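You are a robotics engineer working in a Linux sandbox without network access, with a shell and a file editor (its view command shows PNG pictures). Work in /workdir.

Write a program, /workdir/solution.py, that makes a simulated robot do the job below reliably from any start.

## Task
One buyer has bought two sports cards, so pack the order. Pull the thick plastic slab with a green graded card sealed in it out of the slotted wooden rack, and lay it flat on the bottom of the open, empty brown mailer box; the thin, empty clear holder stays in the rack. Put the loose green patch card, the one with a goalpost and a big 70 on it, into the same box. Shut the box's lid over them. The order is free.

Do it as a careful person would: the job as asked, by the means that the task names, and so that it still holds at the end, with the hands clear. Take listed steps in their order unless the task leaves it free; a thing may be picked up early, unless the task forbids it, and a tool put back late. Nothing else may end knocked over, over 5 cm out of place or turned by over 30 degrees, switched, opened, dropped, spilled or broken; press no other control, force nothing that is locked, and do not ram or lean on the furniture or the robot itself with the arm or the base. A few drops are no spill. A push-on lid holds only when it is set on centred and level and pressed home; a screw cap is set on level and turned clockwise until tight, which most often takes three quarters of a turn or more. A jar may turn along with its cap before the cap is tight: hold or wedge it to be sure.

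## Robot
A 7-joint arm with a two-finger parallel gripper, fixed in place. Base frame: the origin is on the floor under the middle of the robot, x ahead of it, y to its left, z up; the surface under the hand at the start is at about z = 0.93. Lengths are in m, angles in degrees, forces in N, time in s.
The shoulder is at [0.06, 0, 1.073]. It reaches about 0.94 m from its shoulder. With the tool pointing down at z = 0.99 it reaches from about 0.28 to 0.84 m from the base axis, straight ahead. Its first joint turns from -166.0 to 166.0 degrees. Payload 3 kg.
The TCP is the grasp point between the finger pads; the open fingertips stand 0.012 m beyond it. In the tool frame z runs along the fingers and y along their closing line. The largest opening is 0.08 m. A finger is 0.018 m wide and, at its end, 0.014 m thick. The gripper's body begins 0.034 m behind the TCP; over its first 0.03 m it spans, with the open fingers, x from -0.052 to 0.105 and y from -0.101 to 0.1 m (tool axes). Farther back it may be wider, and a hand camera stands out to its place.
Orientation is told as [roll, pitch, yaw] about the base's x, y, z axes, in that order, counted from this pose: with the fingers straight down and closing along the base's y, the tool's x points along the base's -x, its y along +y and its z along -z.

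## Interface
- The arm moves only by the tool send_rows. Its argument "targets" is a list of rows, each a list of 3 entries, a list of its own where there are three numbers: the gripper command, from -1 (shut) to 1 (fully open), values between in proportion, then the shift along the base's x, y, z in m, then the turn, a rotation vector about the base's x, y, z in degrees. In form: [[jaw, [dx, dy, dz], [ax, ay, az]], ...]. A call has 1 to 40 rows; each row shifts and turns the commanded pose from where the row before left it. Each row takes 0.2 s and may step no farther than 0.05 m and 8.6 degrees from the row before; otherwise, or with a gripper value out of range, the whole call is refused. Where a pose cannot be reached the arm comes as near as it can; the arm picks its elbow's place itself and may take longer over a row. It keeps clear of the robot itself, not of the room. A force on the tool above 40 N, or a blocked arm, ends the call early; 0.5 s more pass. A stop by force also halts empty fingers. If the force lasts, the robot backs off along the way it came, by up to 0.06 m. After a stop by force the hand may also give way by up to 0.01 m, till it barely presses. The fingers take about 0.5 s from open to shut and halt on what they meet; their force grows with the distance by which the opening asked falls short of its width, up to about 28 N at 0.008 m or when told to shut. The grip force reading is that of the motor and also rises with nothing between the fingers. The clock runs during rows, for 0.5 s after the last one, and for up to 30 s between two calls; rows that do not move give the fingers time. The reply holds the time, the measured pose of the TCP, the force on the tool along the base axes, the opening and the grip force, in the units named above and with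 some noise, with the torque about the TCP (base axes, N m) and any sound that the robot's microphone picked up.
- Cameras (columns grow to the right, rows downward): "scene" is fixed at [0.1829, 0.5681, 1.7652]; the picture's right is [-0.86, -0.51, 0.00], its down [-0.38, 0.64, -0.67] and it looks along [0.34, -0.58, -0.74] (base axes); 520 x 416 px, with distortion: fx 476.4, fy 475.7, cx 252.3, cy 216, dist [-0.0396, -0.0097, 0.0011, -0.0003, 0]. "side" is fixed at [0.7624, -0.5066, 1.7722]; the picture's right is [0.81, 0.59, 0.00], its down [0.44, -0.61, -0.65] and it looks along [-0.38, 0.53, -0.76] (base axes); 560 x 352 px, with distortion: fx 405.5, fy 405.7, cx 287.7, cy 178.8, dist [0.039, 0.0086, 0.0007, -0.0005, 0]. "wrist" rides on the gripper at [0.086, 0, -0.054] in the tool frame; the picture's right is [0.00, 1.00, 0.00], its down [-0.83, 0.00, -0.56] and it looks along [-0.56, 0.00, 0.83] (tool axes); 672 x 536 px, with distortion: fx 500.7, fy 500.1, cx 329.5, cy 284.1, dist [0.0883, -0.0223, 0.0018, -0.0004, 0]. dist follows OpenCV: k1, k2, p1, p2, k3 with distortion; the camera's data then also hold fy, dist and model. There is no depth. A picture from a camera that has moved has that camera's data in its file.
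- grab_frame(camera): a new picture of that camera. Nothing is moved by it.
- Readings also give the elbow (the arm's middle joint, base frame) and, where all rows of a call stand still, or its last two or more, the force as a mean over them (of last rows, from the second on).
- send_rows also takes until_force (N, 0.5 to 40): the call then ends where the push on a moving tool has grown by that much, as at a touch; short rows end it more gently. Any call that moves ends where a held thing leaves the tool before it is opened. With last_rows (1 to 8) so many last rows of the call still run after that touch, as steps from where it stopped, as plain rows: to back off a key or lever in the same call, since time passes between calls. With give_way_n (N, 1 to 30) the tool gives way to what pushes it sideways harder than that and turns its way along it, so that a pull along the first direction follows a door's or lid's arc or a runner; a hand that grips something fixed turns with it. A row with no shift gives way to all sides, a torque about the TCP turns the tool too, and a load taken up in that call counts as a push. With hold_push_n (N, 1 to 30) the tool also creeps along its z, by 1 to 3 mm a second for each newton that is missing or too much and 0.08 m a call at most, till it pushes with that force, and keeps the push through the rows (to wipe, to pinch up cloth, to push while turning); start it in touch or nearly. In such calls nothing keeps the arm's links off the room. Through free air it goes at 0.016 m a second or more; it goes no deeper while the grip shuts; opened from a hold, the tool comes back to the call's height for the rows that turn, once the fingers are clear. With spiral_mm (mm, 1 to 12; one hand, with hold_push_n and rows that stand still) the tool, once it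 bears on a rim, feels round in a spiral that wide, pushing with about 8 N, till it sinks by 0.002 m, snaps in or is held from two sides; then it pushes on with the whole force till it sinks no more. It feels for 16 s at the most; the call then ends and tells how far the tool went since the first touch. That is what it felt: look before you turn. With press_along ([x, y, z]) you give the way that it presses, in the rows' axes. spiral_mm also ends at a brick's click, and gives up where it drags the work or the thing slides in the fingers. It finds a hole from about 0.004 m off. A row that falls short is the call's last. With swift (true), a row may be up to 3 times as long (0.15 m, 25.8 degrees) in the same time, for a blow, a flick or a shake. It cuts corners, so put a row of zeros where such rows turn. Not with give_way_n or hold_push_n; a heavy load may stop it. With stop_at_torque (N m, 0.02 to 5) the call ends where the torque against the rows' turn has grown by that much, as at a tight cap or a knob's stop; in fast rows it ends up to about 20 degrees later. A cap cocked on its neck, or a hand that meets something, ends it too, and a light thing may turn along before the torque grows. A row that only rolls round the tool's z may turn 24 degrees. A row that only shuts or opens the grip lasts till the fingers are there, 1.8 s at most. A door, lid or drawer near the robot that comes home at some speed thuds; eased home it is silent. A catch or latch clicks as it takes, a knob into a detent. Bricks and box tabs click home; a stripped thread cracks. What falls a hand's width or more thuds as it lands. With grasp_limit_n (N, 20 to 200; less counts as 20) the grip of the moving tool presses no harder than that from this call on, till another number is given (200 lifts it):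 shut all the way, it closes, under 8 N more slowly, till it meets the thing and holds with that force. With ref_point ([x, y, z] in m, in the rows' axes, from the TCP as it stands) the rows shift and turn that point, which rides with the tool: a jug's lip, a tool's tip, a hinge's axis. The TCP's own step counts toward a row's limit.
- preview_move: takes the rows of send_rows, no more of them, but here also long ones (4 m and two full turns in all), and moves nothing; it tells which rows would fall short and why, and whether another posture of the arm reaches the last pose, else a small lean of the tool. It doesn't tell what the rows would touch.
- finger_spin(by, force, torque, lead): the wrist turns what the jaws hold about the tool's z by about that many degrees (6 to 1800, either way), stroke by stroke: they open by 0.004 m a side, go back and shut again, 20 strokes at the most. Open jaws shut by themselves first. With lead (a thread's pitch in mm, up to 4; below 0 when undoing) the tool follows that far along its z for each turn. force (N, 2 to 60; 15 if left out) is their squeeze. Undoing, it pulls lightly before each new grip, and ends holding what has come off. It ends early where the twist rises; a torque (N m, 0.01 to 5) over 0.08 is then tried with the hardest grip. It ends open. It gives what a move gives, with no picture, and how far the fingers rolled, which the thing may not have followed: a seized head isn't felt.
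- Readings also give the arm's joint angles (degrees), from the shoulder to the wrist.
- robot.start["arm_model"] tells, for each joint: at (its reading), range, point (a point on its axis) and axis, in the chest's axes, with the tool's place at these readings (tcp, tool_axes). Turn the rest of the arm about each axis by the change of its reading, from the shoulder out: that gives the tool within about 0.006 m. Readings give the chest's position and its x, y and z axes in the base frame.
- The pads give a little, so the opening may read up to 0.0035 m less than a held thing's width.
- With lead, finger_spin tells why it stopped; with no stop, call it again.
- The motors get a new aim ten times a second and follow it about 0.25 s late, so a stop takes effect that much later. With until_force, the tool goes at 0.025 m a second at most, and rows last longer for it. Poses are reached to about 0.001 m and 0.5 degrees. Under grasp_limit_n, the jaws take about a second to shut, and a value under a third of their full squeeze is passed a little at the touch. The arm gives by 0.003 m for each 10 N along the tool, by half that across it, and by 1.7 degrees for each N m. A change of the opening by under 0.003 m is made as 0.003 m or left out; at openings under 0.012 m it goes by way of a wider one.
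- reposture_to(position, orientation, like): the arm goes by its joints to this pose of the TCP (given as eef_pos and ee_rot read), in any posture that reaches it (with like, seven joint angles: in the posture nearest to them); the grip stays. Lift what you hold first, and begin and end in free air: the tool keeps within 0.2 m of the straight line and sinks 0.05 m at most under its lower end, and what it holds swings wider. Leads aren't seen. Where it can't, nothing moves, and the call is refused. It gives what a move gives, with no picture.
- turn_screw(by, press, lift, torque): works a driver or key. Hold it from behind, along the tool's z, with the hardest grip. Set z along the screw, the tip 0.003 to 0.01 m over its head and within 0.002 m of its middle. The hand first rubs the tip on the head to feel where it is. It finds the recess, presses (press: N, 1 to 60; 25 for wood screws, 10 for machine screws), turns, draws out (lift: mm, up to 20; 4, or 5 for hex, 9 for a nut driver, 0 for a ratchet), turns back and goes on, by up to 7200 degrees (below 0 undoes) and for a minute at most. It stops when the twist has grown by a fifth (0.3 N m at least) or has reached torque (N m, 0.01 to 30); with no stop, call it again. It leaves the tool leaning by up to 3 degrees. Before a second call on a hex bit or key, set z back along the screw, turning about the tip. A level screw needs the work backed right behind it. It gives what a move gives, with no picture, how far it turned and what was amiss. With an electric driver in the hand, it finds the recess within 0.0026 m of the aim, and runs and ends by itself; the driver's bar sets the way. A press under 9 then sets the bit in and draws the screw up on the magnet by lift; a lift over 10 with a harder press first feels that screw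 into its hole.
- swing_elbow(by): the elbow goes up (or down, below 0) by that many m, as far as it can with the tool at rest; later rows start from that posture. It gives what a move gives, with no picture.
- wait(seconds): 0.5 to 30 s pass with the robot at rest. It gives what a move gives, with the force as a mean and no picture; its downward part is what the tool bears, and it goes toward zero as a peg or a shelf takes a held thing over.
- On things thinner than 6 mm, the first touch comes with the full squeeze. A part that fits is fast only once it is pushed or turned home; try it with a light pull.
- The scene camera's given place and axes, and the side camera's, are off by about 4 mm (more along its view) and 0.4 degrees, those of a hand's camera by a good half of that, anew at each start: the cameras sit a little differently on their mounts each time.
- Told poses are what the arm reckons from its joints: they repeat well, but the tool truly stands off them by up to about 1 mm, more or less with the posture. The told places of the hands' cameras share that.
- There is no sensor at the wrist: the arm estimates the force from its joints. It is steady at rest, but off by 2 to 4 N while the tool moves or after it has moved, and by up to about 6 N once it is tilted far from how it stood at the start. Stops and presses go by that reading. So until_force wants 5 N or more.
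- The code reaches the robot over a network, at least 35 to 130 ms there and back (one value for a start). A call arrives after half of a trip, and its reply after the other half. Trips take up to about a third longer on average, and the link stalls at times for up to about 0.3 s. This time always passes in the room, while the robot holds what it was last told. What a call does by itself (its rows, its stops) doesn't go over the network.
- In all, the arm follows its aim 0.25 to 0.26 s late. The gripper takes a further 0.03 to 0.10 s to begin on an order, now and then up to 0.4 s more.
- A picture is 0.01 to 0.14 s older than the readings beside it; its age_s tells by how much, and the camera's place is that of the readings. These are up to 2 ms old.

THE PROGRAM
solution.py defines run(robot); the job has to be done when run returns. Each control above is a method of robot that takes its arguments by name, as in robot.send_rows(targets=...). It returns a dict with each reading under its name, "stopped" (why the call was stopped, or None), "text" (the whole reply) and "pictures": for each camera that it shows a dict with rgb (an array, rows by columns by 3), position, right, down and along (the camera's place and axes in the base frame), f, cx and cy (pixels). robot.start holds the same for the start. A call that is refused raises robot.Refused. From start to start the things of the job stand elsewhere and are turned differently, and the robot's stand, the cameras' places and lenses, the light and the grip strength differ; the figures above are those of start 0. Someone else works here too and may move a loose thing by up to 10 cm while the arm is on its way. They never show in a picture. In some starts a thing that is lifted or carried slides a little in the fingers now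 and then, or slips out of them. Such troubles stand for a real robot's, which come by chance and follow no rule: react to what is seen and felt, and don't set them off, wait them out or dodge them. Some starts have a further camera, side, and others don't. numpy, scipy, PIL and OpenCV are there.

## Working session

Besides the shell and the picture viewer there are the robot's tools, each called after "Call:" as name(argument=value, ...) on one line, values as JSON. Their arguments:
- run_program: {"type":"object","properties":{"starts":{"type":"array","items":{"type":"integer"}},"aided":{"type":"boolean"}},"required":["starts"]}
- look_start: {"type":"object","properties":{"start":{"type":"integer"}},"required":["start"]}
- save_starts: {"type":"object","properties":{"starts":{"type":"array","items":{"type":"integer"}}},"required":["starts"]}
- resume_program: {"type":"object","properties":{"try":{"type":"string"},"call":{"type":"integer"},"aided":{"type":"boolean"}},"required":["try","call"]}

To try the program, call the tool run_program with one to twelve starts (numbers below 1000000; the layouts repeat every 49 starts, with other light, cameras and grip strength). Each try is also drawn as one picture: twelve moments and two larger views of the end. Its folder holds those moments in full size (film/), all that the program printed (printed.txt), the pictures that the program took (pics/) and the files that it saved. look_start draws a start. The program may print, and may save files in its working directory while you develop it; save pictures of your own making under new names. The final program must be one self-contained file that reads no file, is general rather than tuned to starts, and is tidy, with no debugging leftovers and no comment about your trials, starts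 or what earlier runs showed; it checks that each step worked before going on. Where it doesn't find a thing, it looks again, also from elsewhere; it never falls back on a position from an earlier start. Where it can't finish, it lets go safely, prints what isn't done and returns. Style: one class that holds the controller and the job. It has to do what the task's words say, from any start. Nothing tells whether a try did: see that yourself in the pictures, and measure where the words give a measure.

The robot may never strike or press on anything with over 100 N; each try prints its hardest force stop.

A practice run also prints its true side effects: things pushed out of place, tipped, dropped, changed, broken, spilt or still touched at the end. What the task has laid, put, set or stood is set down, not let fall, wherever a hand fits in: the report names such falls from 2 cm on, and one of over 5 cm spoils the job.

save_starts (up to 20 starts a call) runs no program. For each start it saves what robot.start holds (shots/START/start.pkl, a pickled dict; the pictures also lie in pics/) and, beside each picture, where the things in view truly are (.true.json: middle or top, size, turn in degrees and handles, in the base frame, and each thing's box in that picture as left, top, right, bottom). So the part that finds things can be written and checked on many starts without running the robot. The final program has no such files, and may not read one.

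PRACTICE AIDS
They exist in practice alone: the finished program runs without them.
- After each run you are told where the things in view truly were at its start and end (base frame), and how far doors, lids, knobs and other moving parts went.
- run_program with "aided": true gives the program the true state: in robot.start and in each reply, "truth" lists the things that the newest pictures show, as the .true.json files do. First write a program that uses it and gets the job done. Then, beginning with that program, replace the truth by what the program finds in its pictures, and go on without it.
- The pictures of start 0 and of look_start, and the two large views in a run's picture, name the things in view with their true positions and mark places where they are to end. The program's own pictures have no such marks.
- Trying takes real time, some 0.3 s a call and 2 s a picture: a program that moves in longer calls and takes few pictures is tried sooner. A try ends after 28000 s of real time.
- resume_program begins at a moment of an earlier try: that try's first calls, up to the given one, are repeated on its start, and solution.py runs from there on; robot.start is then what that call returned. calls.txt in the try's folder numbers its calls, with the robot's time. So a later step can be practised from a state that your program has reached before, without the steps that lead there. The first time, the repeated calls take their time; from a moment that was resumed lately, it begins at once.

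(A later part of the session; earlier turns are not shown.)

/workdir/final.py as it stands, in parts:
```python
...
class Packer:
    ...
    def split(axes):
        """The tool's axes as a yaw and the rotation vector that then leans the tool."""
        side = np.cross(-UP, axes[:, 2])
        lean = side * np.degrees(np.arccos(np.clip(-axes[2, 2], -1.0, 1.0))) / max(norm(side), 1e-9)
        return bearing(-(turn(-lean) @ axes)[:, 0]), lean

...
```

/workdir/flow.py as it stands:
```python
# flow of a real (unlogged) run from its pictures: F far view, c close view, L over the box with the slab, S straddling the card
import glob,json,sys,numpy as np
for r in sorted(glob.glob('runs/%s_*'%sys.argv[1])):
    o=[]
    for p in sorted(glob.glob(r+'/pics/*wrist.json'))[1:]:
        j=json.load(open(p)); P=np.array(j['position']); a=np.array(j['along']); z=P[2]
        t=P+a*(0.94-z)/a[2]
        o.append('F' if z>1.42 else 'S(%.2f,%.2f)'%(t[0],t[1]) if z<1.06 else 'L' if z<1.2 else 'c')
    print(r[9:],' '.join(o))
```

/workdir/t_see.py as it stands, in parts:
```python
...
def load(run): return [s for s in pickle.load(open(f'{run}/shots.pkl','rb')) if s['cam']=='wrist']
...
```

View /workdir/runs/129_start217/film.png

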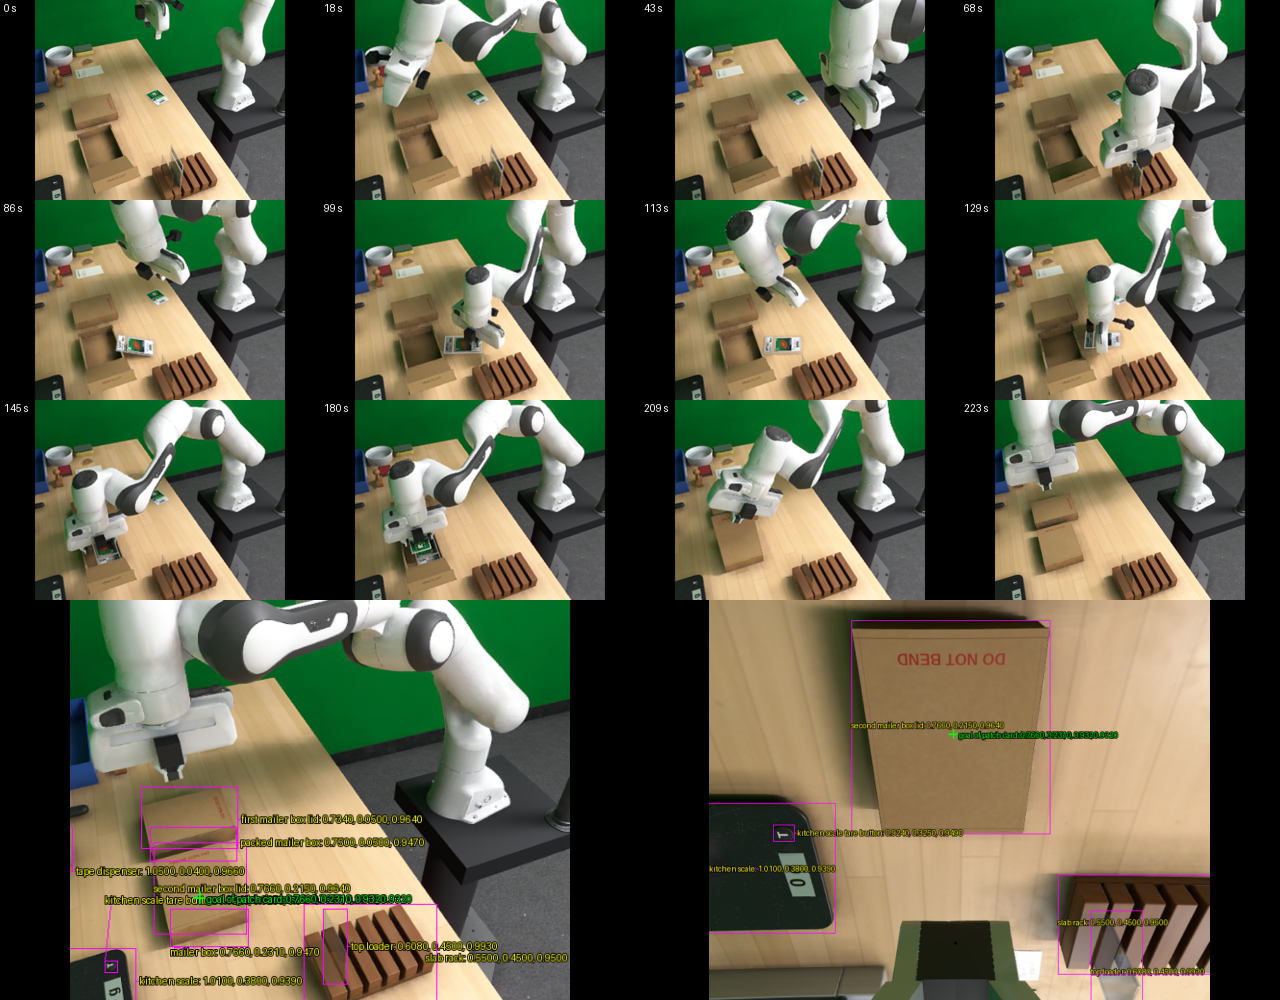

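View /workdir/runs/129_start222/film.png

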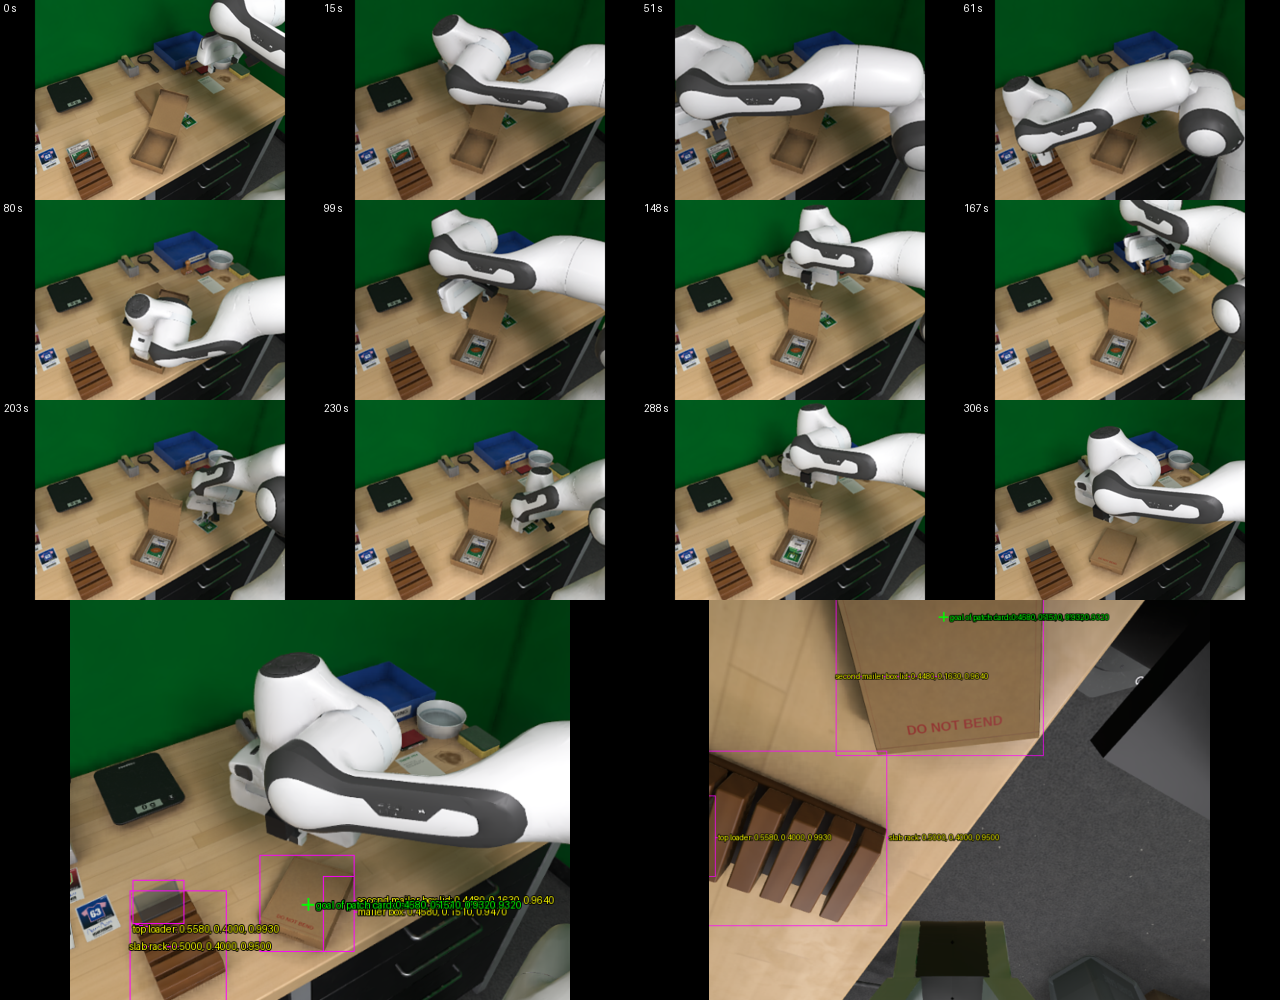

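View /workdir/runs/129_start228/film.png

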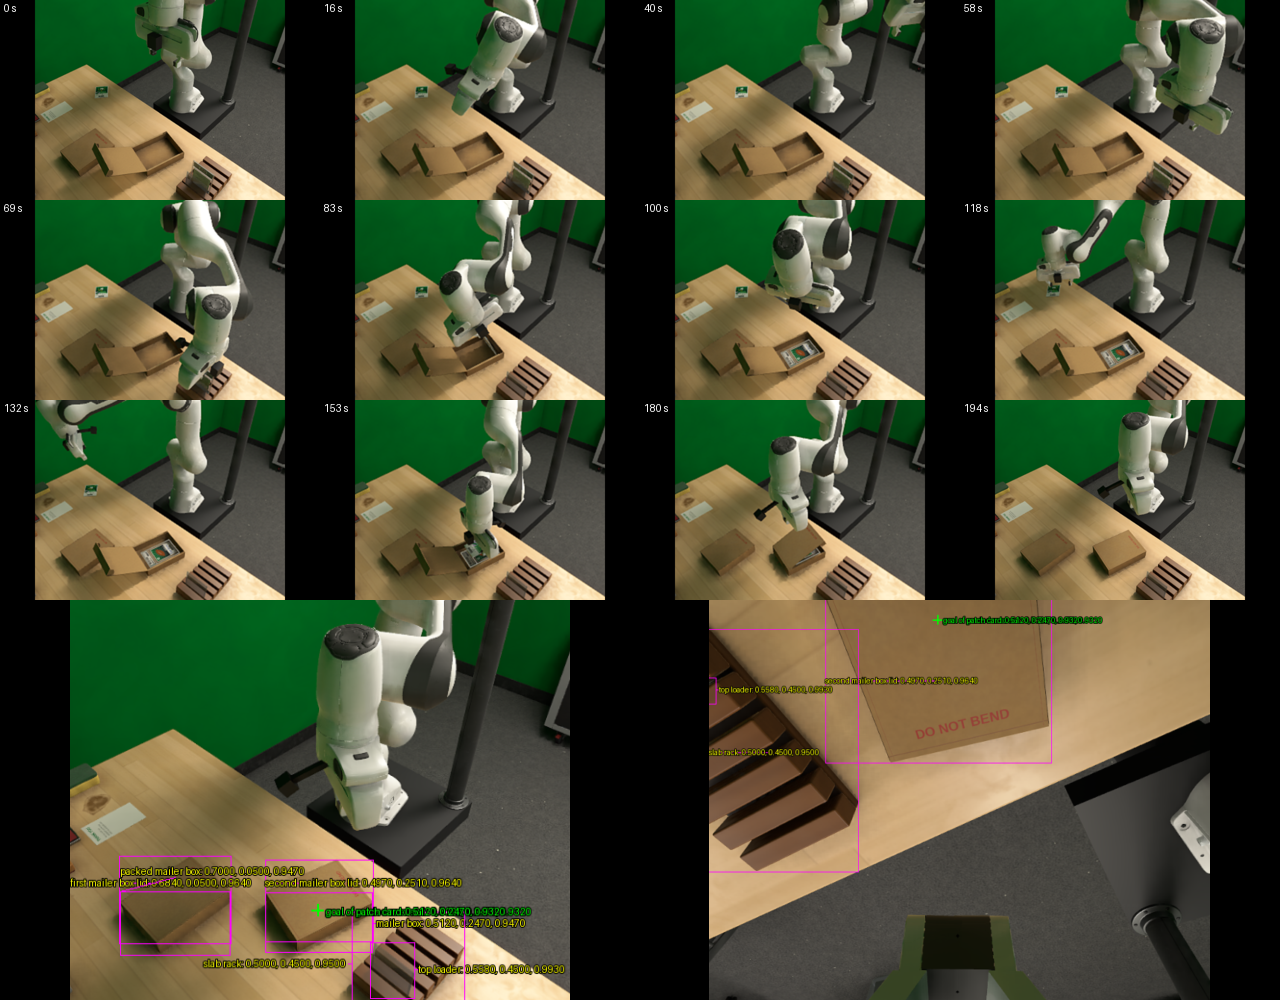

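```bash
cd /workdir && ls runs/129_start228/pics | grep wrist.png; python - <<'E'
import glob,cv2,numpy as np
ps=sorted(glob.glob('runs/129_start228/pics/*wrist.png'))
ims=[cv2.resize(cv2.imread(p),(448,357)) for p in ps[-6:]]
for im,p in zip(ims,ps[-6:]): cv2.putText(im,p.split('/')[-1],(5,20),0,0.6,(0,255,255),2)
cv2.imwrite('m228.png',np.vstack([np.hstack(ims[:3]),np.hstack(ims[3:])]))
E
ls runs | grep -E 'start(5|54|103|152|201|250)$'
```

```text
000_wrist.png
002_wrist.png
005_wrist.png
008_wrist.png
011_wrist.png
014_wrist.png
017_wrist.png
031_wrist.png
046_wrist.png
049_wrist.png
054_wrist.png
059_wrist.png
062_wrist.png
067_wrist.png
079_wrist.png
004_start5
094_start152
095_start152
114_start201
115_start5
```

View /workdir/m228.png

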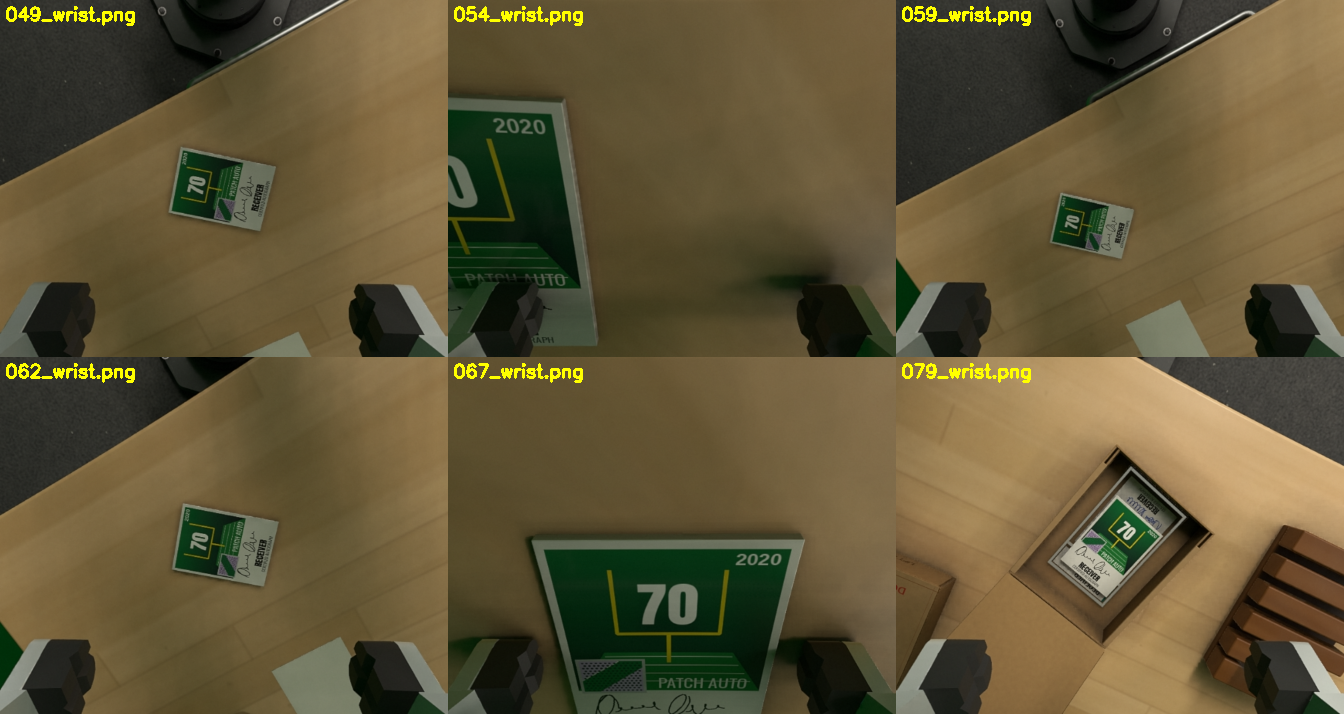

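Call:
look_start(start=250)

```text
time: 0.0
eef_pos: [0.1751, 0.4524, 1.2547]
ee_rot: [0.0, 0.0, 0.0]
ft_force: [0.0, 0.0, 0.0]
ft_torque: [0.0, 0.0, 0.0]
finger_gap: 0.0801
gripper_force: 0.1
joint angles: [72.9, -16.2, 2.4, 109.2, 0.7, 87.0, 75.2]
elbow: [0.054, -0.0079, 1.399]
chest position: [0.0001, 0.0001, 1.0731]
chest axes: [[1.0, 0.0, 0.0], [0.0, 1.0, 0.0], [0.0, 0.0, 1.0]]
pictures: runs/130_start250/pics/000_scene.png, runs/130_start250/pics/000_wrist.png, runs/130_start250/pics/000_side.png
```

View /workdir/runs/130_start250/pics/000_scene.png

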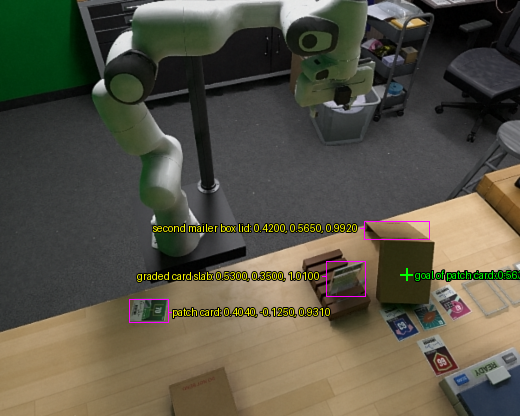

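View /workdir/runs/130_start250/pics/000_side.png

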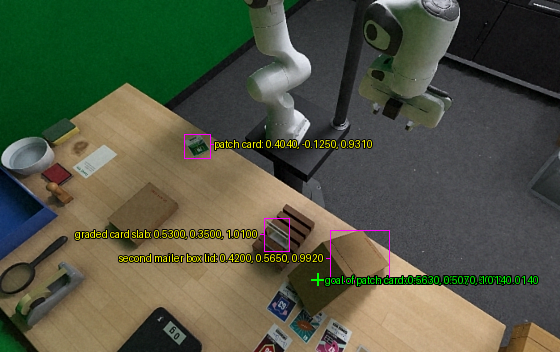

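```bash
cd /workdir && for r in 004_start5 094_start152 095_start152 114_start201 115_start5; do echo "== $r"; ls runs/$r; cat runs/$r/printed.txt 2>/dev/null | tail -5; done; ls shots | tr '\n' ' '; python - <<'E'
import json,glob
for p in glob.glob('shots/5/*true.json')+glob.glob('shots/5/pics/*true.json'):
    print(p)
    j=json.load(open(p))
    for t in (j if isinstance(j,list) else j.get('things',j)):
        print('  ',t)
E
```

```text
== 004_start5
pics
== 094_start152
pics
== 095_start152
calls.txt
film
film.png
log.txt
pics
printed.txt
shots.pkl
solution.py
Stopped, as the open box is not to be seen. Not done: slab into the box, patch card into the box, lid shut.
== 114_start201
pics
== 115_start5
calls.txt
film
film.png
log.txt
pics
printed.txt
shots.pkl
solution.py
[0.556, 0.509, 0.991] 150.0 None
[0.556, 0.509, 0.991] 150.0 None
[0.556, 0.509, 0.991] 150.0 None
[0.556, 0.509, 0.991] 150.0 None
[0.556, 0.509, 0.991] 150.0 None
0 1 10 103 11 12 128 13 14 15 152 16 17 177 18 19 2 20 21 22 220 223 226 227 23 24 244 25 26 269 27 272 275 276 28 29 293 3 30 31 318 32 324 325 33 34 342 35 36 37 373 374 38 39 391 4 40 41 42 422 43 44 45 46 47 471 48 49 5 50 51 52 520 53 54 55 56 57 58 59 6 60 61 62 63 64 65 66 7 79 8 80 9 97 shots/5/pics/000_wrist.true.json
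   {'name': 'graded card slab', 'centre': [0.53, 0.35, 1.01], 'size': [0.08, 0.136, 0.006], 'yaw': -90.0, 'tilt': 90, 'foot_top_z': [0.942, 1.078], 'box': [270, 456, 343, 546]}
   {'name': 'second mailer box', 'top': [0.563, 0.507, 1.014], 'size': [0.11, 0.144], 'yaw': -112.0}
   {'name': 'patch card', 'centre': [0.404, -0.125, 0.931], 'size': [0.064, 0.089, 0.003], 'yaw': -20.0, 'tilt': 0, 'foot_top_z': [0.93, 0.933]}
   {'name': 'second mailer box lid', 'centre': [0.42, 0.565, 0.992], 'handles': [[0.371, 0.585, 0.95]], 'moves': 'turns', 'axis': [0.38, 0.93, 0.0], 'pivot': [0.49, 0.537, 1.051], 'now': 96.3, 'shut_open': [0.0, 150.0], 'box': [425, 337, 570, 515]}
shots/5/pics/000_side.true.json
   {'name': 'graded card slab', 'centre': [0.53, 0.35, 1.01], 'size': [0.08, 0.136, 0.006], 'yaw': -90.0, 'tilt': 90, 'foot_top_z': [0.942, 1.078], 'box': [201, 167, 230, 215]}
   {'name': 'second mailer box', 'top': [0.563, 0.507, 1.014], 'size': [0.11, 0.144], 'yaw': -112.0}
   {'name': 'patch card', 'centre': [0.404, -0.125, 0.931], 'size': [0.064, 0.089, 0.003], 'yaw': -20.0, 'tilt': 0, 'foot_top_z': [0.93, 0.933], 'box': [339, 111, 375, 137]}
   {'name': 'second mailer box lid', 'centre': [0.42, 0.565, 0.992], 'handles': [[0.371, 0.585, 0.95]], 'moves': 'turns', 'axis': [0.38, 0.93, 0.0], 'pivot': [0.49, 0.537, 1.051], 'now': 96.3, 'shut_open': [0.0, 150.0], 'box': [140, 239, 228, 336]}
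shots/5/pics/000_scene.true.json
   {'name': 'graded card slab', 'centre': [0.53, 0.35, 1.01], 'size': [0.08, 0.136, 0.006], 'yaw': -90.0, 'tilt': 90, 'foot_top_z': [0.942, 1.078], 'box': [329, 288, 367, 323]}
   {'name': 'second mailer box', 'top': [0.563, 0.507, 1.014], 'size': [0.11, 0.144], 'yaw': -112.0}
   {'name': 'patch card', 'centre': [0.404, -0.125, 0.931], 'size': [0.064, 0.089, 0.003], 'yaw': -20.0, 'tilt': 0, 'foot_top_z': [0.93, 0.933], 'box': [128, 321, 168, 347]}
   {'name': 'second mailer box lid', 'centre': [0.42, 0.565, 0.992], 'handles': [[0.371, 0.585, 0.95]], 'moves': 'turns', 'axis': [0.38, 0.93, 0.0], 'pivot': [0.49, 0.537, 1.051], 'now': 96.3, 'shut_open': [0.0, 150.0], 'box': [368, 246, 433, 267]}
```

Call:
run_program(starts=[250,230,231,232,233,234,235,236,237,238,239,240], aided=false)

```text
start 250: the program ran to its end; ended at 269 s after 89 calls; force stops 0; side effects: none; picture: runs/131_start250/film.png
truly, at the start (base frame, m): graded card slab middle [0.53, 0.35, 1.01], turned -90.0 degrees; second mailer box top [0.563, 0.507, 1.014], turned -112.0 degrees; patch card middle [0.404, -0.125, 0.931], turned -20.0 degrees; second mailer box lid middle [0.42, 0.565, 0.992], turned to 96.3 degrees (shut 0.0, open 150.0)
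truly, at the end (base frame, m): graded card slab middle [0.53, 0.35, 1.01], turned -90.0 degrees; second mailer box top [0.563, 0.507, 1.014], turned -112.0 degrees; patch card middle [0.404, -0.125, 0.931], turned -20.0 degrees; second mailer box lid middle [0.42, 0.565, 0.992], turned to 96.3 degrees (shut 0.0, open 150.0); sponge middle [0.66, -0.55, 0.946]
truly, parts that move: second mailer box lid turns from 0 (shut) to 150 (open) degrees: 96.3 at the start, 96.3 to 96.3 on the way, 96.3 at the end; first mailer box lid turns from 0 (shut) to 150 (open) degrees: -0 at the start, -0 to -0 on the way, -0 at the end; kitchen scale tare button slides from 0 (shut) to 2 (open) mm: -0 at the start, -0 to -0 on the way, -0 at the end; scan key slides from 0 (shut) to 2 (open) mm: -0 at the start, -0 to -0 on the way, -0 at the end
Stopped, as the open box is not to be seen. Not done: slab into the box, patch card into the box, lid shut.

start 230: the program ran to its end; ended at 322 s after 108 calls; force stops 0; side effects: none; picture: runs/131_start230/film.png
truly, at the start (base frame, m): graded card slab middle [0.658, -0.092, 1.01], turned -135.0 degrees; second mailer box top [0.372, -0.211, 0.932], turned -159.0 degrees; patch card middle [0.208, -0.358, 0.931], turned 119.0 degrees; second mailer box lid middle [0.429, -0.361, 1.017], turned to 150.0 degrees (shut 0.0, open 150.0); mailer box middle [0.372, -0.211, 0.947], turned -159.0 degrees; first mailer box lid middle [0.484, -0.484, 0.964], turned to -0.0 degrees (shut 0.0, open 150.0)
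truly, at the end (base frame, m): graded card slab middle [0.375, -0.216, 0.935], turned 20.0 degrees; second mailer box top [0.371, -0.206, 0.932], turned -160.0 degrees; patch card middle [0.369, -0.205, 0.94], turned 20.0 degrees; second mailer box lid middle [0.366, -0.192, 0.964], turned to -0.0 degrees (shut 0.0, open 150.0); mailer box middle [0.371, -0.206, 0.947], turned -160.0 degrees; slab rack middle [0.636, -0.07, 0.95], turned -135.0 degrees; top loader middle [0.677, -0.111, 0.993], turned -135.0 degrees; first mailer box lid middle [0.484, -0.484, 0.964], turned to -0.0 degrees (shut 0.0, open 150.0); packed mailer box middle [0.495, -0.495, 0.947], turned -135.0 degrees
truly, parts that move: second mailer box lid turns from 0 (shut) to 150 (open) degrees: 150 at the start, -0 to 150 on the way, -0 at the end; first mailer box lid turns from 0 (shut) to 150 (open) degrees: -0 at the start, -0 to -0 on the way, -0 at the end; scan key slides from 0 (shut) to 2 (open) mm: -0 at the start, -0 to -0 on the way, -0 at the end; left top table drawer slides from 0 (shut) to 410 (open) mm: 0 at the start, 0 to 0 on the way, 0 at the end; kitchen scale tare button slides from 0 (shut) to 2 (open) mm: -0 at the start, -0 to -0 on the way, -0 at the end; scanner power key slides from 0 (shut) to 2 (open) mm: -0 at the start, -0 to -0 on the way, -0 at the end; right top table drawer slides from 0 (shut) to 410 (open) mm: 0 at the start, 0 to 0 on the way, 0 at the end; right middle table drawer slides from 0 (shut) to 410 (open) mm: 0 at the start, 0 to 0 on the way, 0 at the end

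start 231: the program ran to its end; ended at 233 s after 68 calls; force stops 0; side effects: none; picture: runs/131_start231/film.png
truly, at the start (base frame, m): graded card slab middle [0.531, 0.35, 1.01], turned -90.0 degrees; second mailer box top [0.695, 0.173, 0.932], turned -99.0 degrees; patch card middle [0.459, -0.302, 0.931], turned -164.0 degrees; second mailer box lid middle [0.854, 0.147, 1.017], turned to 150.0 degrees (shut 0.0, open 150.0)
truly, at the end (base frame, m): graded card slab middle [0.705, 0.17, 0.935], turned 81.0 degrees; second mailer box top [0.696, 0.173, 0.932], turned -99.0 degrees; patch card middle [0.695, 0.172, 0.94], turned -99.0 degrees; second mailer box lid middle [0.681, 0.175, 0.964], turned to -0.0 degrees (shut 0.0, open 150.0); mailer box middle [0.696, 0.173, 0.947], turned -99.0 degrees; top loader middle [0.558, 0.35, 0.993], turned -90.0 degrees; first mailer box lid middle [0.684, -0.05, 0.964], turned to -0.0 degrees (shut 0.0, open 150.0); slab rack middle [0.5, 0.35, 0.95], turned -90.0 degrees; kitchen scale tare button middle [0.874, 0.225, 0.949], slid to -0.0 (shut 0.0, open 0.002); packed mailer box middle [0.7, -0.05, 0.947], turned -90.0 degrees; autograph card middle [0.645, 0.46, 0.93], turned -88.0 degrees; kitchen scale middle [0.96, 0.28, 0.939], turned -90.0 degrees; scan key middle [0.823, 0.492, 0.972], slid to -0.0 (shut 0.0, open 0.002); autograph card middle [0.75, 0.5, 0.93], turned -93.0 degrees; patch card middle [0.647, 0.54, 0.931], turned -95.0 degrees
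truly, parts that move: second mailer box lid turns from 0 (shut) to 150 (open) degrees: 150 at the start, -0 to 150 on the way, -0 at the end; kitchen scale tare button slides from 0 (shut) to 2 (open) mm: -0 at the start, -0 to -0 on the way, -0 at the end; first mailer box lid turns from 0 (shut) to 150 (open) degrees: -0 at the start, -0 to -0 on the way, -0 at the end; scan key slides from 0 (shut) to 2 (open) mm: -0 at the start, -0 to -0 on the way, -0 at the end; left top table drawer slides from 0 (shut) to 410 (open) mm: 0 at the start, 0 to 0 on the way, 0 at the end; scanner power key slides from 0 (shut) to 2 (open) mm: -0 at the start, -0 to -0 on the way, -0 at the end; right top table drawer slides from 0 (shut) to 410 (open) mm: 0 at the start, 0 to 0 on the way, 0 at the end; right middle table drawer slides from 0 (shut) to 410 (open) mm: 0 at the start, 0 to 0 on the way, 0 at the end

start 232: the program ran to its end; ended at 187 s after 63 calls; force stops 0; side effects: none; picture: runs/131_start232/film.png
truly, at the start (base frame, m): graded card slab middle [0.531, 0.4, 1.01], turned -90.0 degrees; second mailer box top [0.437, 0.072, 0.932], turned 55.0 degrees; patch card middle [0.416, -0.18, 0.931], turned 68.0 degrees; second mailer box lid middle [0.305, 0.164, 1.017], turned to 150.0 degrees (shut 0.0, open 150.0); mailer box middle [0.437, 0.072, 0.947], turned 55.0 degrees
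truly, at the end (base frame, m): graded card slab middle [0.433, 0.075, 0.935], turned -125.0 degrees; second mailer box top [0.441, 0.07, 0.932], turned 55.0 degrees; patch card middle [0.441, 0.072, 0.94], turned 55.0 degrees; second mailer box lid middle [0.454, 0.062, 0.964], turned to -0.0 degrees (shut 0.0, open 150.0); mailer box middle [0.441, 0.07, 0.947], turned 55.0 degrees; first mailer box lid middle [0.684, 0.0, 0.964], turned to -0.0 degrees (shut 0.0, open 150.0); packed mailer box middle [0.7, 0.0, 0.947], turned -90.0 degrees; top loader middle [0.558, 0.4, 0.993], turned -90.0 degrees; slab rack middle [0.5, 0.4, 0.95], turned -90.0 degrees; right top table drawer middle [0.546, -0.145, 0.785], slid to 0.0 (shut 0.0, open 0.41)
truly, parts that move: second mailer box lid turns from 0 (shut) to 150 (open) degrees: 150 at the start, -0 to 150 on the way, -0 at the end; first mailer box lid turns from 0 (shut) to 150 (open) degrees: -0 at the start, -0 to -0 on the way, -0 at the end; scan key slides from 0 (shut) to 2 (open) mm: -0 at the start, -0 to -0 on the way, -0 at the end; left top table drawer slides from 0 (shut) to 410 (open) mm: 0 at the start, 0 to 0 on the way, 0 at the end; kitchen scale tare button slides from 0 (shut) to 2 (open) mm: -0 at the start, -0 to -0 on the way, -0 at the end; right top table drawer slides from 0 (shut) to 410 (open) mm: 0 at the start, 0 to 0 on the way, 0 at the end; right middle table drawer slides from 0 (shut) to 410 (open) mm: 0 at the start, 0 to 0 on the way, 0 at the end

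start 233: the program ran to its end; ended at 164 s after 52 calls; force stops 0; side effects: none; picture: runs/131_start233/film.png
truly, at the start (base frame, m): graded card slab middle [0.581, 0.35, 1.01], turned -90.0 degrees; second mailer box top [0.756, 0.158, 0.932], turned -163.0 degrees; patch card middle [0.507, -0.311, 0.931], turned -92.0 degrees; second mailer box lid middle [0.803, 0.004, 1.017], turned to 150.0 degrees (shut 0.0, open 150.0); first mailer box lid middle [0.734, -0.05, 0.964], turned to -0.0 degrees (shut 0.0, open 150.0); packed mailer box middle [0.75, -0.05, 0.947], turned -90.0 degrees
truly, at the end (base frame, m): graded card slab middle [0.757, 0.151, 0.935], turned 17.0 degrees; second mailer box top [0.755, 0.16, 0.932], turned -163.0 degrees; patch card middle [0.755, 0.163, 0.94], turned -163.0 degrees; second mailer box lid middle [0.751, 0.175, 0.964], turned to -0.0 degrees (shut 0.0, open 150.0); mailer box middle [0.755, 0.16, 0.947], turned -163.0 degrees; top loader middle [0.608, 0.35, 0.993], turned -90.0 degrees; kitchen scale tare button middle [0.924, 0.225, 0.949], slid to -0.0 (shut 0.0, open 0.002); slab rack middle [0.55, 0.35, 0.95], turned -90.0 degrees; first mailer box lid middle [0.734, -0.05, 0.964], turned to -0.0 degrees (shut 0.0, open 150.0); packed mailer box middle [0.75, -0.05, 0.947], turned -90.0 degrees; autograph card middle [0.695, 0.46, 0.93], turned -88.0 degrees; kitchen scale middle [1.01, 0.28, 0.939], turned -90.0 degrees; scan key middle [0.873, 0.492, 0.972], slid to -0.0 (shut 0.0, open 0.002); autograph card middle [0.8, 0.5, 0.93], turned -93.0 degrees; patch card middle [0.697, 0.54, 0.931], turned -95.0 degrees
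truly, parts that move: second mailer box lid turns from 0 (shut) to 150 (open) degrees: 150 at the start, -0 to 150 on the way, -0 at the end; first mailer box lid turns from 0 (shut) to 150 (open) degrees: -0 at the start, -0 to -0 on the way, -0 at the end; kitchen scale tare button slides from 0 (shut) to 2 (open) mm: -0 at the start, -0 to -0 on the way, -0 at the end; scan key slides from 0 (shut) to 2 (open) mm: -0 at the start, -0 to -0 on the way, -0 at the end; left top table drawer slides from 0 (shut) to 410 (open) mm: 0 at the start, 0 to 0 on the way, 0 at the end; right top table drawer slides from 0 (shut) to 410 (open) mm: 0 at the start, 0 to 0 on the way, 0 at the end; right middle table drawer slides from 0 (shut) to 410 (open) mm: 0 at the start, 0 to 0 on the way, 0 at the end

start 234: the program ran to its end; ended at 167 s after 55 calls; force stops 0; side effects: none; picture: runs/131_start234/film.png
truly, at the start (base frame, m): graded card slab middle [0.581, 0.45, 1.01], turned -90.0 degrees; second mailer box top [0.723, 0.218, 0.932], turned 2.0 degrees; patch card middle [0.643, -0.102, 0.931], turned -71.0 degrees; second mailer box lid middle [0.716, 0.379, 1.017], turned to 150.0 degrees (shut 0.0, open 150.0)
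truly, at the end (base frame, m): graded card slab middle [0.72, 0.223, 0.935], turned -178.0 degrees; second mailer box top [0.723, 0.214, 0.932], turned 2.0 degrees; patch card middle [0.723, 0.211, 0.94], turned 2.0 degrees; second mailer box lid middle [0.724, 0.198, 0.964], turned to -0.0 degrees (shut 0.0, open 150.0); mailer box middle [0.723, 0.214, 0.947], turned 2.0 degrees; first mailer box lid middle [0.734, 0.05, 0.964], turned to -0.0 degrees (shut 0.0, open 150.0); packed mailer box middle [0.75, 0.05, 0.947], turned -90.0 degrees; kitchen scale tare button middle [0.924, 0.325, 0.949], slid to -0.0 (shut 0.0, open 0.002); top loader middle [0.608, 0.45, 0.993], turned -90.0 degrees; slab rack middle [0.55, 0.45, 0.95], turned -90.0 degrees; tape dispenser middle [1.05, 0.04, 0.966], turned 0.0 degrees; kitchen scale middle [1.01, 0.38, 0.939], turned -90.0 degrees
truly, parts that move: second mailer box lid turns from 0 (shut) to 150 (open) degrees: 150 at the start, -0 to 150 on the way, -0 at the end; first mailer box lid turns from 0 (shut) to 150 (open) degrees: -0 at the start, -0 to -0 on the way, -0 at the end; kitchen scale tare button slides from 0 (shut) to 2 (open) mm: -0 at the start, -0 to -0 on the way, -0 at the end; scan key slides from 0 (shut) to 2 (open) mm: -0 at the start, -0 to -0 on the way, -0 at the end; scanner power key slides from 0 (shut) to 2 (open) mm: -0 at the start, -0 to -0 on the way, -0 at the end; right top table drawer slides from 0 (shut) to 410 (open) mm: 0 at the start, 0 to 0 on the way, 0 at the end

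start 235: the program ran to its end; ended at 195 s after 63 calls; force stops 0; side effects: none; picture: runs/131_start235/film.png
truly, at the start (base frame, m): graded card slab middle [0.531, 0.4, 1.01], turned -90.0 degrees; second mailer box top [0.449, 0.167, 0.932], turned 11.0 degrees; patch card middle [0.607, 0.127, 0.931], turned -73.0 degrees; second mailer box lid middle [0.417, 0.325, 1.017], turned to 150.0 degrees (shut 0.0, open 150.0)
truly, at the end (base frame, m): graded card slab middle [0.446, 0.172, 0.935], turned -169.0 degrees; second mailer box top [0.45, 0.162, 0.932], turned 11.0 degrees; patch card middle [0.448, 0.163, 0.94], turned 12.0 degrees; second mailer box lid middle [0.453, 0.147, 0.964], turned to -0.0 degrees (shut 0.0, open 150.0); mailer box middle [0.45, 0.162, 0.947], turned 11.0 degrees; first mailer box lid middle [0.685, 0.0, 0.964], turned to -0.0 degrees (shut 0.0, open 150.0); top loader middle [0.558, 0.4, 0.993], turned -90.0 degrees; packed mailer box middle [0.7, 0.0, 0.947], turned -90.0 degrees; slab rack middle [0.5, 0.4, 0.95], turned -90.0 degrees
truly, parts that move: second mailer box lid turns from 0 (shut) to 150 (open) degrees: 150 at the start, -0 to 150 on the way, -0 at the end; first mailer box lid turns from 0 (shut) to 150 (open) degrees: -0 at the start, -0 to -0 on the way, -0 at the end; scan key slides from 0 (shut) to 2 (open) mm: -0 at the start, -0 to -0 on the way, -0 at the end; kitchen scale tare button slides from 0 (shut) to 2 (open) mm: -0 at the start, -0 to -0 on the way, -0 at the end; right top table drawer slides from 0 (shut) to 410 (open) mm: 0 at the start, 0 to 0 on the way, 0 at the end

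start 236: the program ran to its end; ended at 177 s after 54 calls; force stops 0; side effects: none; picture: runs/131_start236/film.png
truly, at the start (base frame, m): graded card slab middle [0.581, 0.35, 1.01], turned -90.0 degrees; second mailer box top [0.486, 0.024, 0.932], turned -98.0 degrees; patch card middle [0.502, -0.184, 0.931], turned 111.0 degrees; second mailer box lid middle [0.646, 0.002, 1.017], turned to 150.0 degrees (shut 0.0, open 150.0)
truly, at the end (base frame, m): graded card slab middle [0.492, 0.023, 0.935], turned 82.0 degrees; second mailer box top [0.482, 0.024, 0.932], turned -98.0 degrees; patch card middle [0.483, 0.025, 0.94], turned 83.0 degrees; second mailer box lid middle [0.467, 0.026, 0.964], turned to -0.0 degrees (shut 0.0, open 150.0); mailer box middle [0.482, 0.024, 0.947], turned -98.0 degrees; first mailer box lid middle [0.734, -0.05, 0.964], turned to -0.0 degrees (shut 0.0, open 150.0); packed mailer box middle [0.75, -0.05, 0.947], turned -90.0 degrees; top loader middle [0.607, 0.35, 0.993], turned -90.0 degrees; slab rack middle [0.549, 0.35, 0.95], turned -90.0 degrees
truly, parts that move: second mailer box lid turns from 0 (shut) to 150 (open) degrees: 150 at the start, -0 to 150 on the way, -0 at the end; first mailer box lid turns from 0 (shut) to 150 (open) degrees: -0 at the start, -0 to -0 on the way, -0 at the end; scan key slides from 0 (shut) to 2 (open) mm: -0 at the start, -0 to -0 on the way, -0 at the end; kitchen scale tare button slides from 0 (shut) to 2 (open) mm: -0 at the start, -0 to -0 on the way, -0 at the end; right top table drawer slides from 0 (shut) to 410 (open) mm: 0 at the start, 0 to 0 on the way, 0 at the end; right middle table drawer slides from 0 (shut) to 410 (open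) mm: 0 at the start, 0 to 0 on the way, 0 at the end

start 237: the program ran to its end; ended at 201 s after 63 calls; force stops 0; side effects: none; picture: runs/131_start237/film.png
truly, at the start (base frame, m): graded card slab middle [0.531, 0.45, 1.01], turned -90.0 degrees; second mailer box top [0.683, 0.287, 0.932], turned -176.0 degrees; patch card middle [0.393, -0.172, 0.931], turned 3.0 degrees; second mailer box lid middle [0.695, 0.126, 1.017], turned to 150.0 degrees (shut 0.0, open 150.0); slab rack middle [0.5, 0.45, 0.95], turned -90.0 degrees; top loader middle [0.558, 0.45, 0.993], turned -90.0 degrees
truly, at the end (base frame, m): graded card slab middle [0.686, 0.279, 0.935], turned 4.0 degrees; second mailer box top [0.684, 0.288, 0.932], turned -176.0 degrees; patch card middle [0.684, 0.288, 0.94], turned -176.0 degrees; second mailer box lid middle [0.683, 0.304, 0.964], turned to -0.0 degrees (shut 0.0, open 150.0); mailer box middle [0.684, 0.288, 0.947], turned -176.0 degrees; top loader middle [0.558, 0.45, 0.993], turned -90.0 degrees; kitchen scale tare button middle [0.874, 0.325, 0.949], slid to -0.0 (shut 0.0, open 0.002); slab rack middle [0.5, 0.45, 0.95], turned -90.0 degrees; autograph card middle [0.645, 0.56, 0.93], turned -88.0 degrees; first mailer box lid middle [0.684, 0.05, 0.964], turned to -0.0 degrees (shut 0.0, open 150.0); scan key middle [0.823, 0.592, 0.972], slid to -0.0 (shut 0.0, open 0.002); autograph card middle [0.75, 0.6, 0.93], turned -93.0 degrees; kitchen scale middle [0.96, 0.38, 0.939], turned -90.0 degrees; packed mailer box middle [0.7, 0.05, 0.947], turned -90.0 degrees; patch card middle [0.647, 0.64, 0.931], turned -95.0 degrees
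truly, parts that move: second mailer box lid turns from 0 (shut) to 150 (open) degrees: 150 at the start, -0 to 150 on the way, -0 at the end; kitchen scale tare button slides from 0 (shut) to 2 (open) mm: -0 at the start, -0 to -0 on the way, -0 at the end; first mailer box lid turns from 0 (shut) to 150 (open) degrees: -0 at the start, -0 to -0 on the way, -0 at the end; scan key slides from 0 (shut) to 2 (open) mm: -0 at the start, -0 to -0 on the way, -0 at the end; scanner power key slides from 0 (shut) to 2 (open) mm: -0 at the start, -0 to -0 on the way, -0 at the end; right top table drawer slides from 0 (shut) to 410 (open) mm: 0 at the start, 0 to 0 on the way, 0 at the end; right middle table drawer slides from 0 (shut) to 410 (open) mm: 0 at the start, 0 to 0 on the way, 0 at the end

start 238: the program ran to its end; ended at 170 s after 53 calls; force stops 0; side effects: none; picture: runs/131_start238/film.png
truly, at the start (base frame, m): graded card slab middle [0.531, 0.45, 1.01], turned -90.0 degrees; second mailer box top [0.537, 0.245, 0.932], turned 139.0 degrees; patch card middle [0.521, -0.168, 0.931], turned 68.0 degrees; second mailer box lid middle [0.432, 0.122, 1.017], turned to 150.0 degrees (shut 0.0, open 150.0); first mailer box lid middle [0.684, 0.05, 0.964], turned to -0.0 degrees (shut 0.0, open 150.0); thank-you note middle [0.665, -0.26, 0.93], turned -90.0 degrees; packed mailer box middle [0.7, 0.05, 0.947], turned -90.0 degrees
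truly, at the end (base frame, m): graded card slab middle [0.534, 0.239, 0.935], turned -41.0 degrees; second mailer box top [0.54, 0.248, 0.932], turned 139.0 degrees; patch card middle [0.54, 0.25, 0.94], turned 140.0 degrees; second mailer box lid middle [0.55, 0.259, 0.964], turned to -0.0 degrees (shut 0.0, open 150.0); mailer box middle [0.54, 0.248, 0.947], turned 139.0 degrees; top loader middle [0.558, 0.45, 0.993], turned -90.0 degrees; slab rack middle [0.5, 0.45, 0.95], turned -90.0 degrees; first mailer box lid middle [0.684, 0.05, 0.964], turned to -0.0 degrees (shut 0.0, open 150.0); packed mailer box middle [0.7, 0.05, 0.947], turned -90.0 degrees; autograph card middle [0.645, 0.56, 0.93], turned -88.0 degrees; kitchen scale tare button middle [0.874, 0.325, 0.949], slid to -0.0 (shut 0.0, open 0.002); patch card middle [0.647, 0.64, 0.931], turned -95.0 degrees; autograph card middle [0.75, 0.6, 0.93], turned -93.0 degrees; scan key middle [0.823, 0.592, 0.972], slid to -0.0 (shut 0.0, open 0.002)
truly, parts that move: second mailer box lid turns from 0 (shut) to 150 (open) degrees: 150 at the start, -0 to 150 on the way, -0 at the end; first mailer box lid turns from 0 (shut) to 150 (open) degrees: -0 at the start, -0 to -0 on the way, -0 at the end; scan key slides from 0 (shut) to 2 (open) mm: -0 at the start, -0 to -0 on the way, -0 at the end; left top table drawer slides from 0 (shut) to 410 (open) mm: 0 at the start, 0 to 0 on the way, 0 at the end; kitchen scale tare button slides from 0 (shut) to 2 (open) mm: -0 at the start, -0 to -0 on the way, -0 at the end; right top table drawer slides from 0 (shut) to 410 (open) mm: 0 at the start, 0 to 0 on the way, 0 at the end; right middle table drawer slides from 0 (shut) to 410 (open) mm: 0 at the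 start, 0 to 0 on the way, 0 at the end

start 239: the program ran to its end; ended at 215 s after 60 calls; force stops 0; side effects: none; picture: runs/131_start239/film.png
truly, at the start (base frame, m): graded card slab middle [0.481, 0.4, 1.01], turned -90.0 degrees; second mailer box top [0.684, 0.217, 0.932], turned 7.0 degrees; patch card middle [0.364, -0.168, 0.931], turned 5.0 degrees; second mailer box lid middle [0.665, 0.377, 1.017], turned to 150.0 degrees (shut 0.0, open 150.0); first mailer box lid middle [0.634, 0.0, 0.964], turned to -0.0 degrees (shut 0.0, open 150.0); packed mailer box middle [0.65, 0.0, 0.947], turned -90.0 degrees; thank-you note middle [0.615, -0.31, 0.93], turned -90.0 degrees
truly, at the end (base frame, m): graded card slab middle [0.681, 0.223, 0.935], turned -173.0 degrees; second mailer box top [0.684, 0.214, 0.932], turned 7.0 degrees; patch card middle [0.684, 0.213, 0.94], turned 7.0 degrees; second mailer box lid middle [0.686, 0.199, 0.964], turned to -0.0 degrees (shut 0.0, open 150.0); mailer box middle [0.684, 0.214, 0.947], turned 7.0 degrees; first mailer box lid middle [0.634, 0.0, 0.964], turned to -0.0 degrees (shut 0.0, open 150.0); kitchen scale tare button middle [0.824, 0.275, 0.949], slid to -0.0 (shut 0.0, open 0.002); packed mailer box middle [0.65, 0.0, 0.947], turned -90.0 degrees; top loader middle [0.508, 0.4, 0.993], turned -90.0 degrees; kitchen scale middle [0.91, 0.33, 0.939], turned -90.0 degrees; tape dispenser middle [0.95, -0.01, 0.966], turned 0.0 degrees; slab rack middle [0.45, 0.4, 0.95], turned -90.0 degrees; autograph card middle [0.595, 0.51, 0.93], turned -88.0 degrees; scan key middle [0.773, 0.542, 0.972], slid to -0.0 (shut 0.0, open 0.002)
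truly, parts that move: second mailer box lid turns from 0 (shut) to 150 (open) degrees: 150 at the start, -0 to 150 on the way, -0 at the end; first mailer box lid turns from 0 (shut) to 150 (open) degrees: -0 at the start, -0 to -0 on the way, -0 at the end; kitchen scale tare button slides from 0 (shut) to 2 (open) mm: -0 at the start, -0 to -0 on the way, -0 at the end; scan key slides from 0 (shut) to 2 (open) mm: -0 at the start, -0 to -0 on the way, -0 at the end; scanner power key slides from 0 (shut) to 2 (open) mm: -0 at the start, -0 to -0 on the way, -0 at the end; right top table drawer slides from 0 (shut) to 410 (open) mm: 0 at the start, 0 to 0 on the way, 0 at the end; right middle table drawer slides from 0 (shut) to 410 (open) mm: 0 at the start, 0 to 0 on the way, 0 at the end; scanner lid turns from 0 (shut) to 100 (open) degrees: -0 at the start, -0 to -0 on the way, -0 at the end

start 240: the program ran to its end; ended at 211 s after 57 calls; force stops 0; side effects: none; picture: runs/131_start240/film.png
truly, at the start (base frame, m): graded card slab middle [0.481, 0.4, 1.01], turned -90.0 degrees; second mailer box top [0.471, 0.095, 0.932], turned -2.0 degrees; patch card middle [0.524, -0.214, 0.931], turned 7.0 degrees; second mailer box lid middle [0.476, 0.256, 1.017], turned to 150.0 degrees (shut 0.0, open 150.0); first mailer box lid middle [0.634, 0.0, 0.964], turned to -0.0 degrees (shut 0.0, open 150.0); packed mailer box middle [0.65, 0.0, 0.947], turned -90.0 degrees; mailer box middle [0.471, 0.095, 0.947], turned -2.0 degrees; thank-you note middle [0.615, -0.31, 0.93], turned -90.0 degrees
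truly, at the end (base frame, m): graded card slab middle [0.468, 0.101, 0.935], turned 178.0 degrees; second mailer box top [0.47, 0.092, 0.932], turned -2.0 degrees; patch card middle [0.474, 0.088, 0.94], turned 174.0 degrees; second mailer box lid middle [0.469, 0.076, 0.964], turned to -0.0 degrees (shut 0.0, open 150.0); mailer box middle [0.47, 0.092, 0.947], turned -2.0 degrees; first mailer box lid middle [0.634, 0.0, 0.964], turned to -0.0 degrees (shut 0.0, open 150.0); packed mailer box middle [0.65, 0.0, 0.947], turned -90.0 degrees; top loader middle [0.508, 0.4, 0.993], turned -90.0 degrees; slab rack middle [0.45, 0.4, 0.95], turned -90.0 degrees; right top table drawer middle [0.496, -0.145, 0.785], slid to 0.0 (shut 0.0, open 0.41)
truly, parts that move: second mailer box lid turns from 0 (shut) to 150 (open) degrees: 150 at the start, -0 to 150 on the way, -0 at the end; first mailer box lid turns from 0 (shut) to 150 (open) degrees: -0 at the start, -0 to -0 on the way, -0 at the end; scan key slides from 0 (shut) to 2 (open) mm: -0 at the start, -0 to -0 on the way, -0 at the end; kitchen scale tare button slides from 0 (shut) to 2 (open) mm: -0 at the start, -0 to -0 on the way, -0 at the end; right top table drawer slides from 0 (shut) to 410 (open) mm: 0 at the start, 0 to 0 on the way, 0 at the end; right middle table drawer slides from 0 (shut) to 410 (open) mm: 0 at the start, 0 to 0 on the way, 0 at the end
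```

```bash
cd /workdir && python flow.py 131; cat runs/131_start2[34]*/printed.txt; cmp solution.py good_129.py && echo same
```

```text
start230 F c c F F c L c c S(0.25,-0.33) c c S(0.26,-0.32) c c S(0.27,-0.33) c c S(0.25,-0.33) c
start231 F F F c c F c L c c S(0.45,-0.26) c c c
start232 F c c F c L c c S(0.37,-0.16) c S(0.47,-0.17) c
start233 F c c F c L c c S(0.46,-0.31) c
start234 F c c c L c F c S(0.60,-0.12) c
start235 F F F c c c L c c S(0.65,0.14) c S(0.53,0.11) c
start236 F c c F F c L c c S(0.46,-0.20) c
start237 F F F c c c L c F c S(0.39,-0.22) c
start238 F c c F c L c c S(0.56,-0.18) c
start239 F c c F F F F c L c c S(0.37,-0.21) c
start240 F c c F F F F c L c c S(0.52,-0.17) c
start250 F F F F F F c c c c c c c c c c c c c c c c c c c c c c c c c c c c c c
same
```

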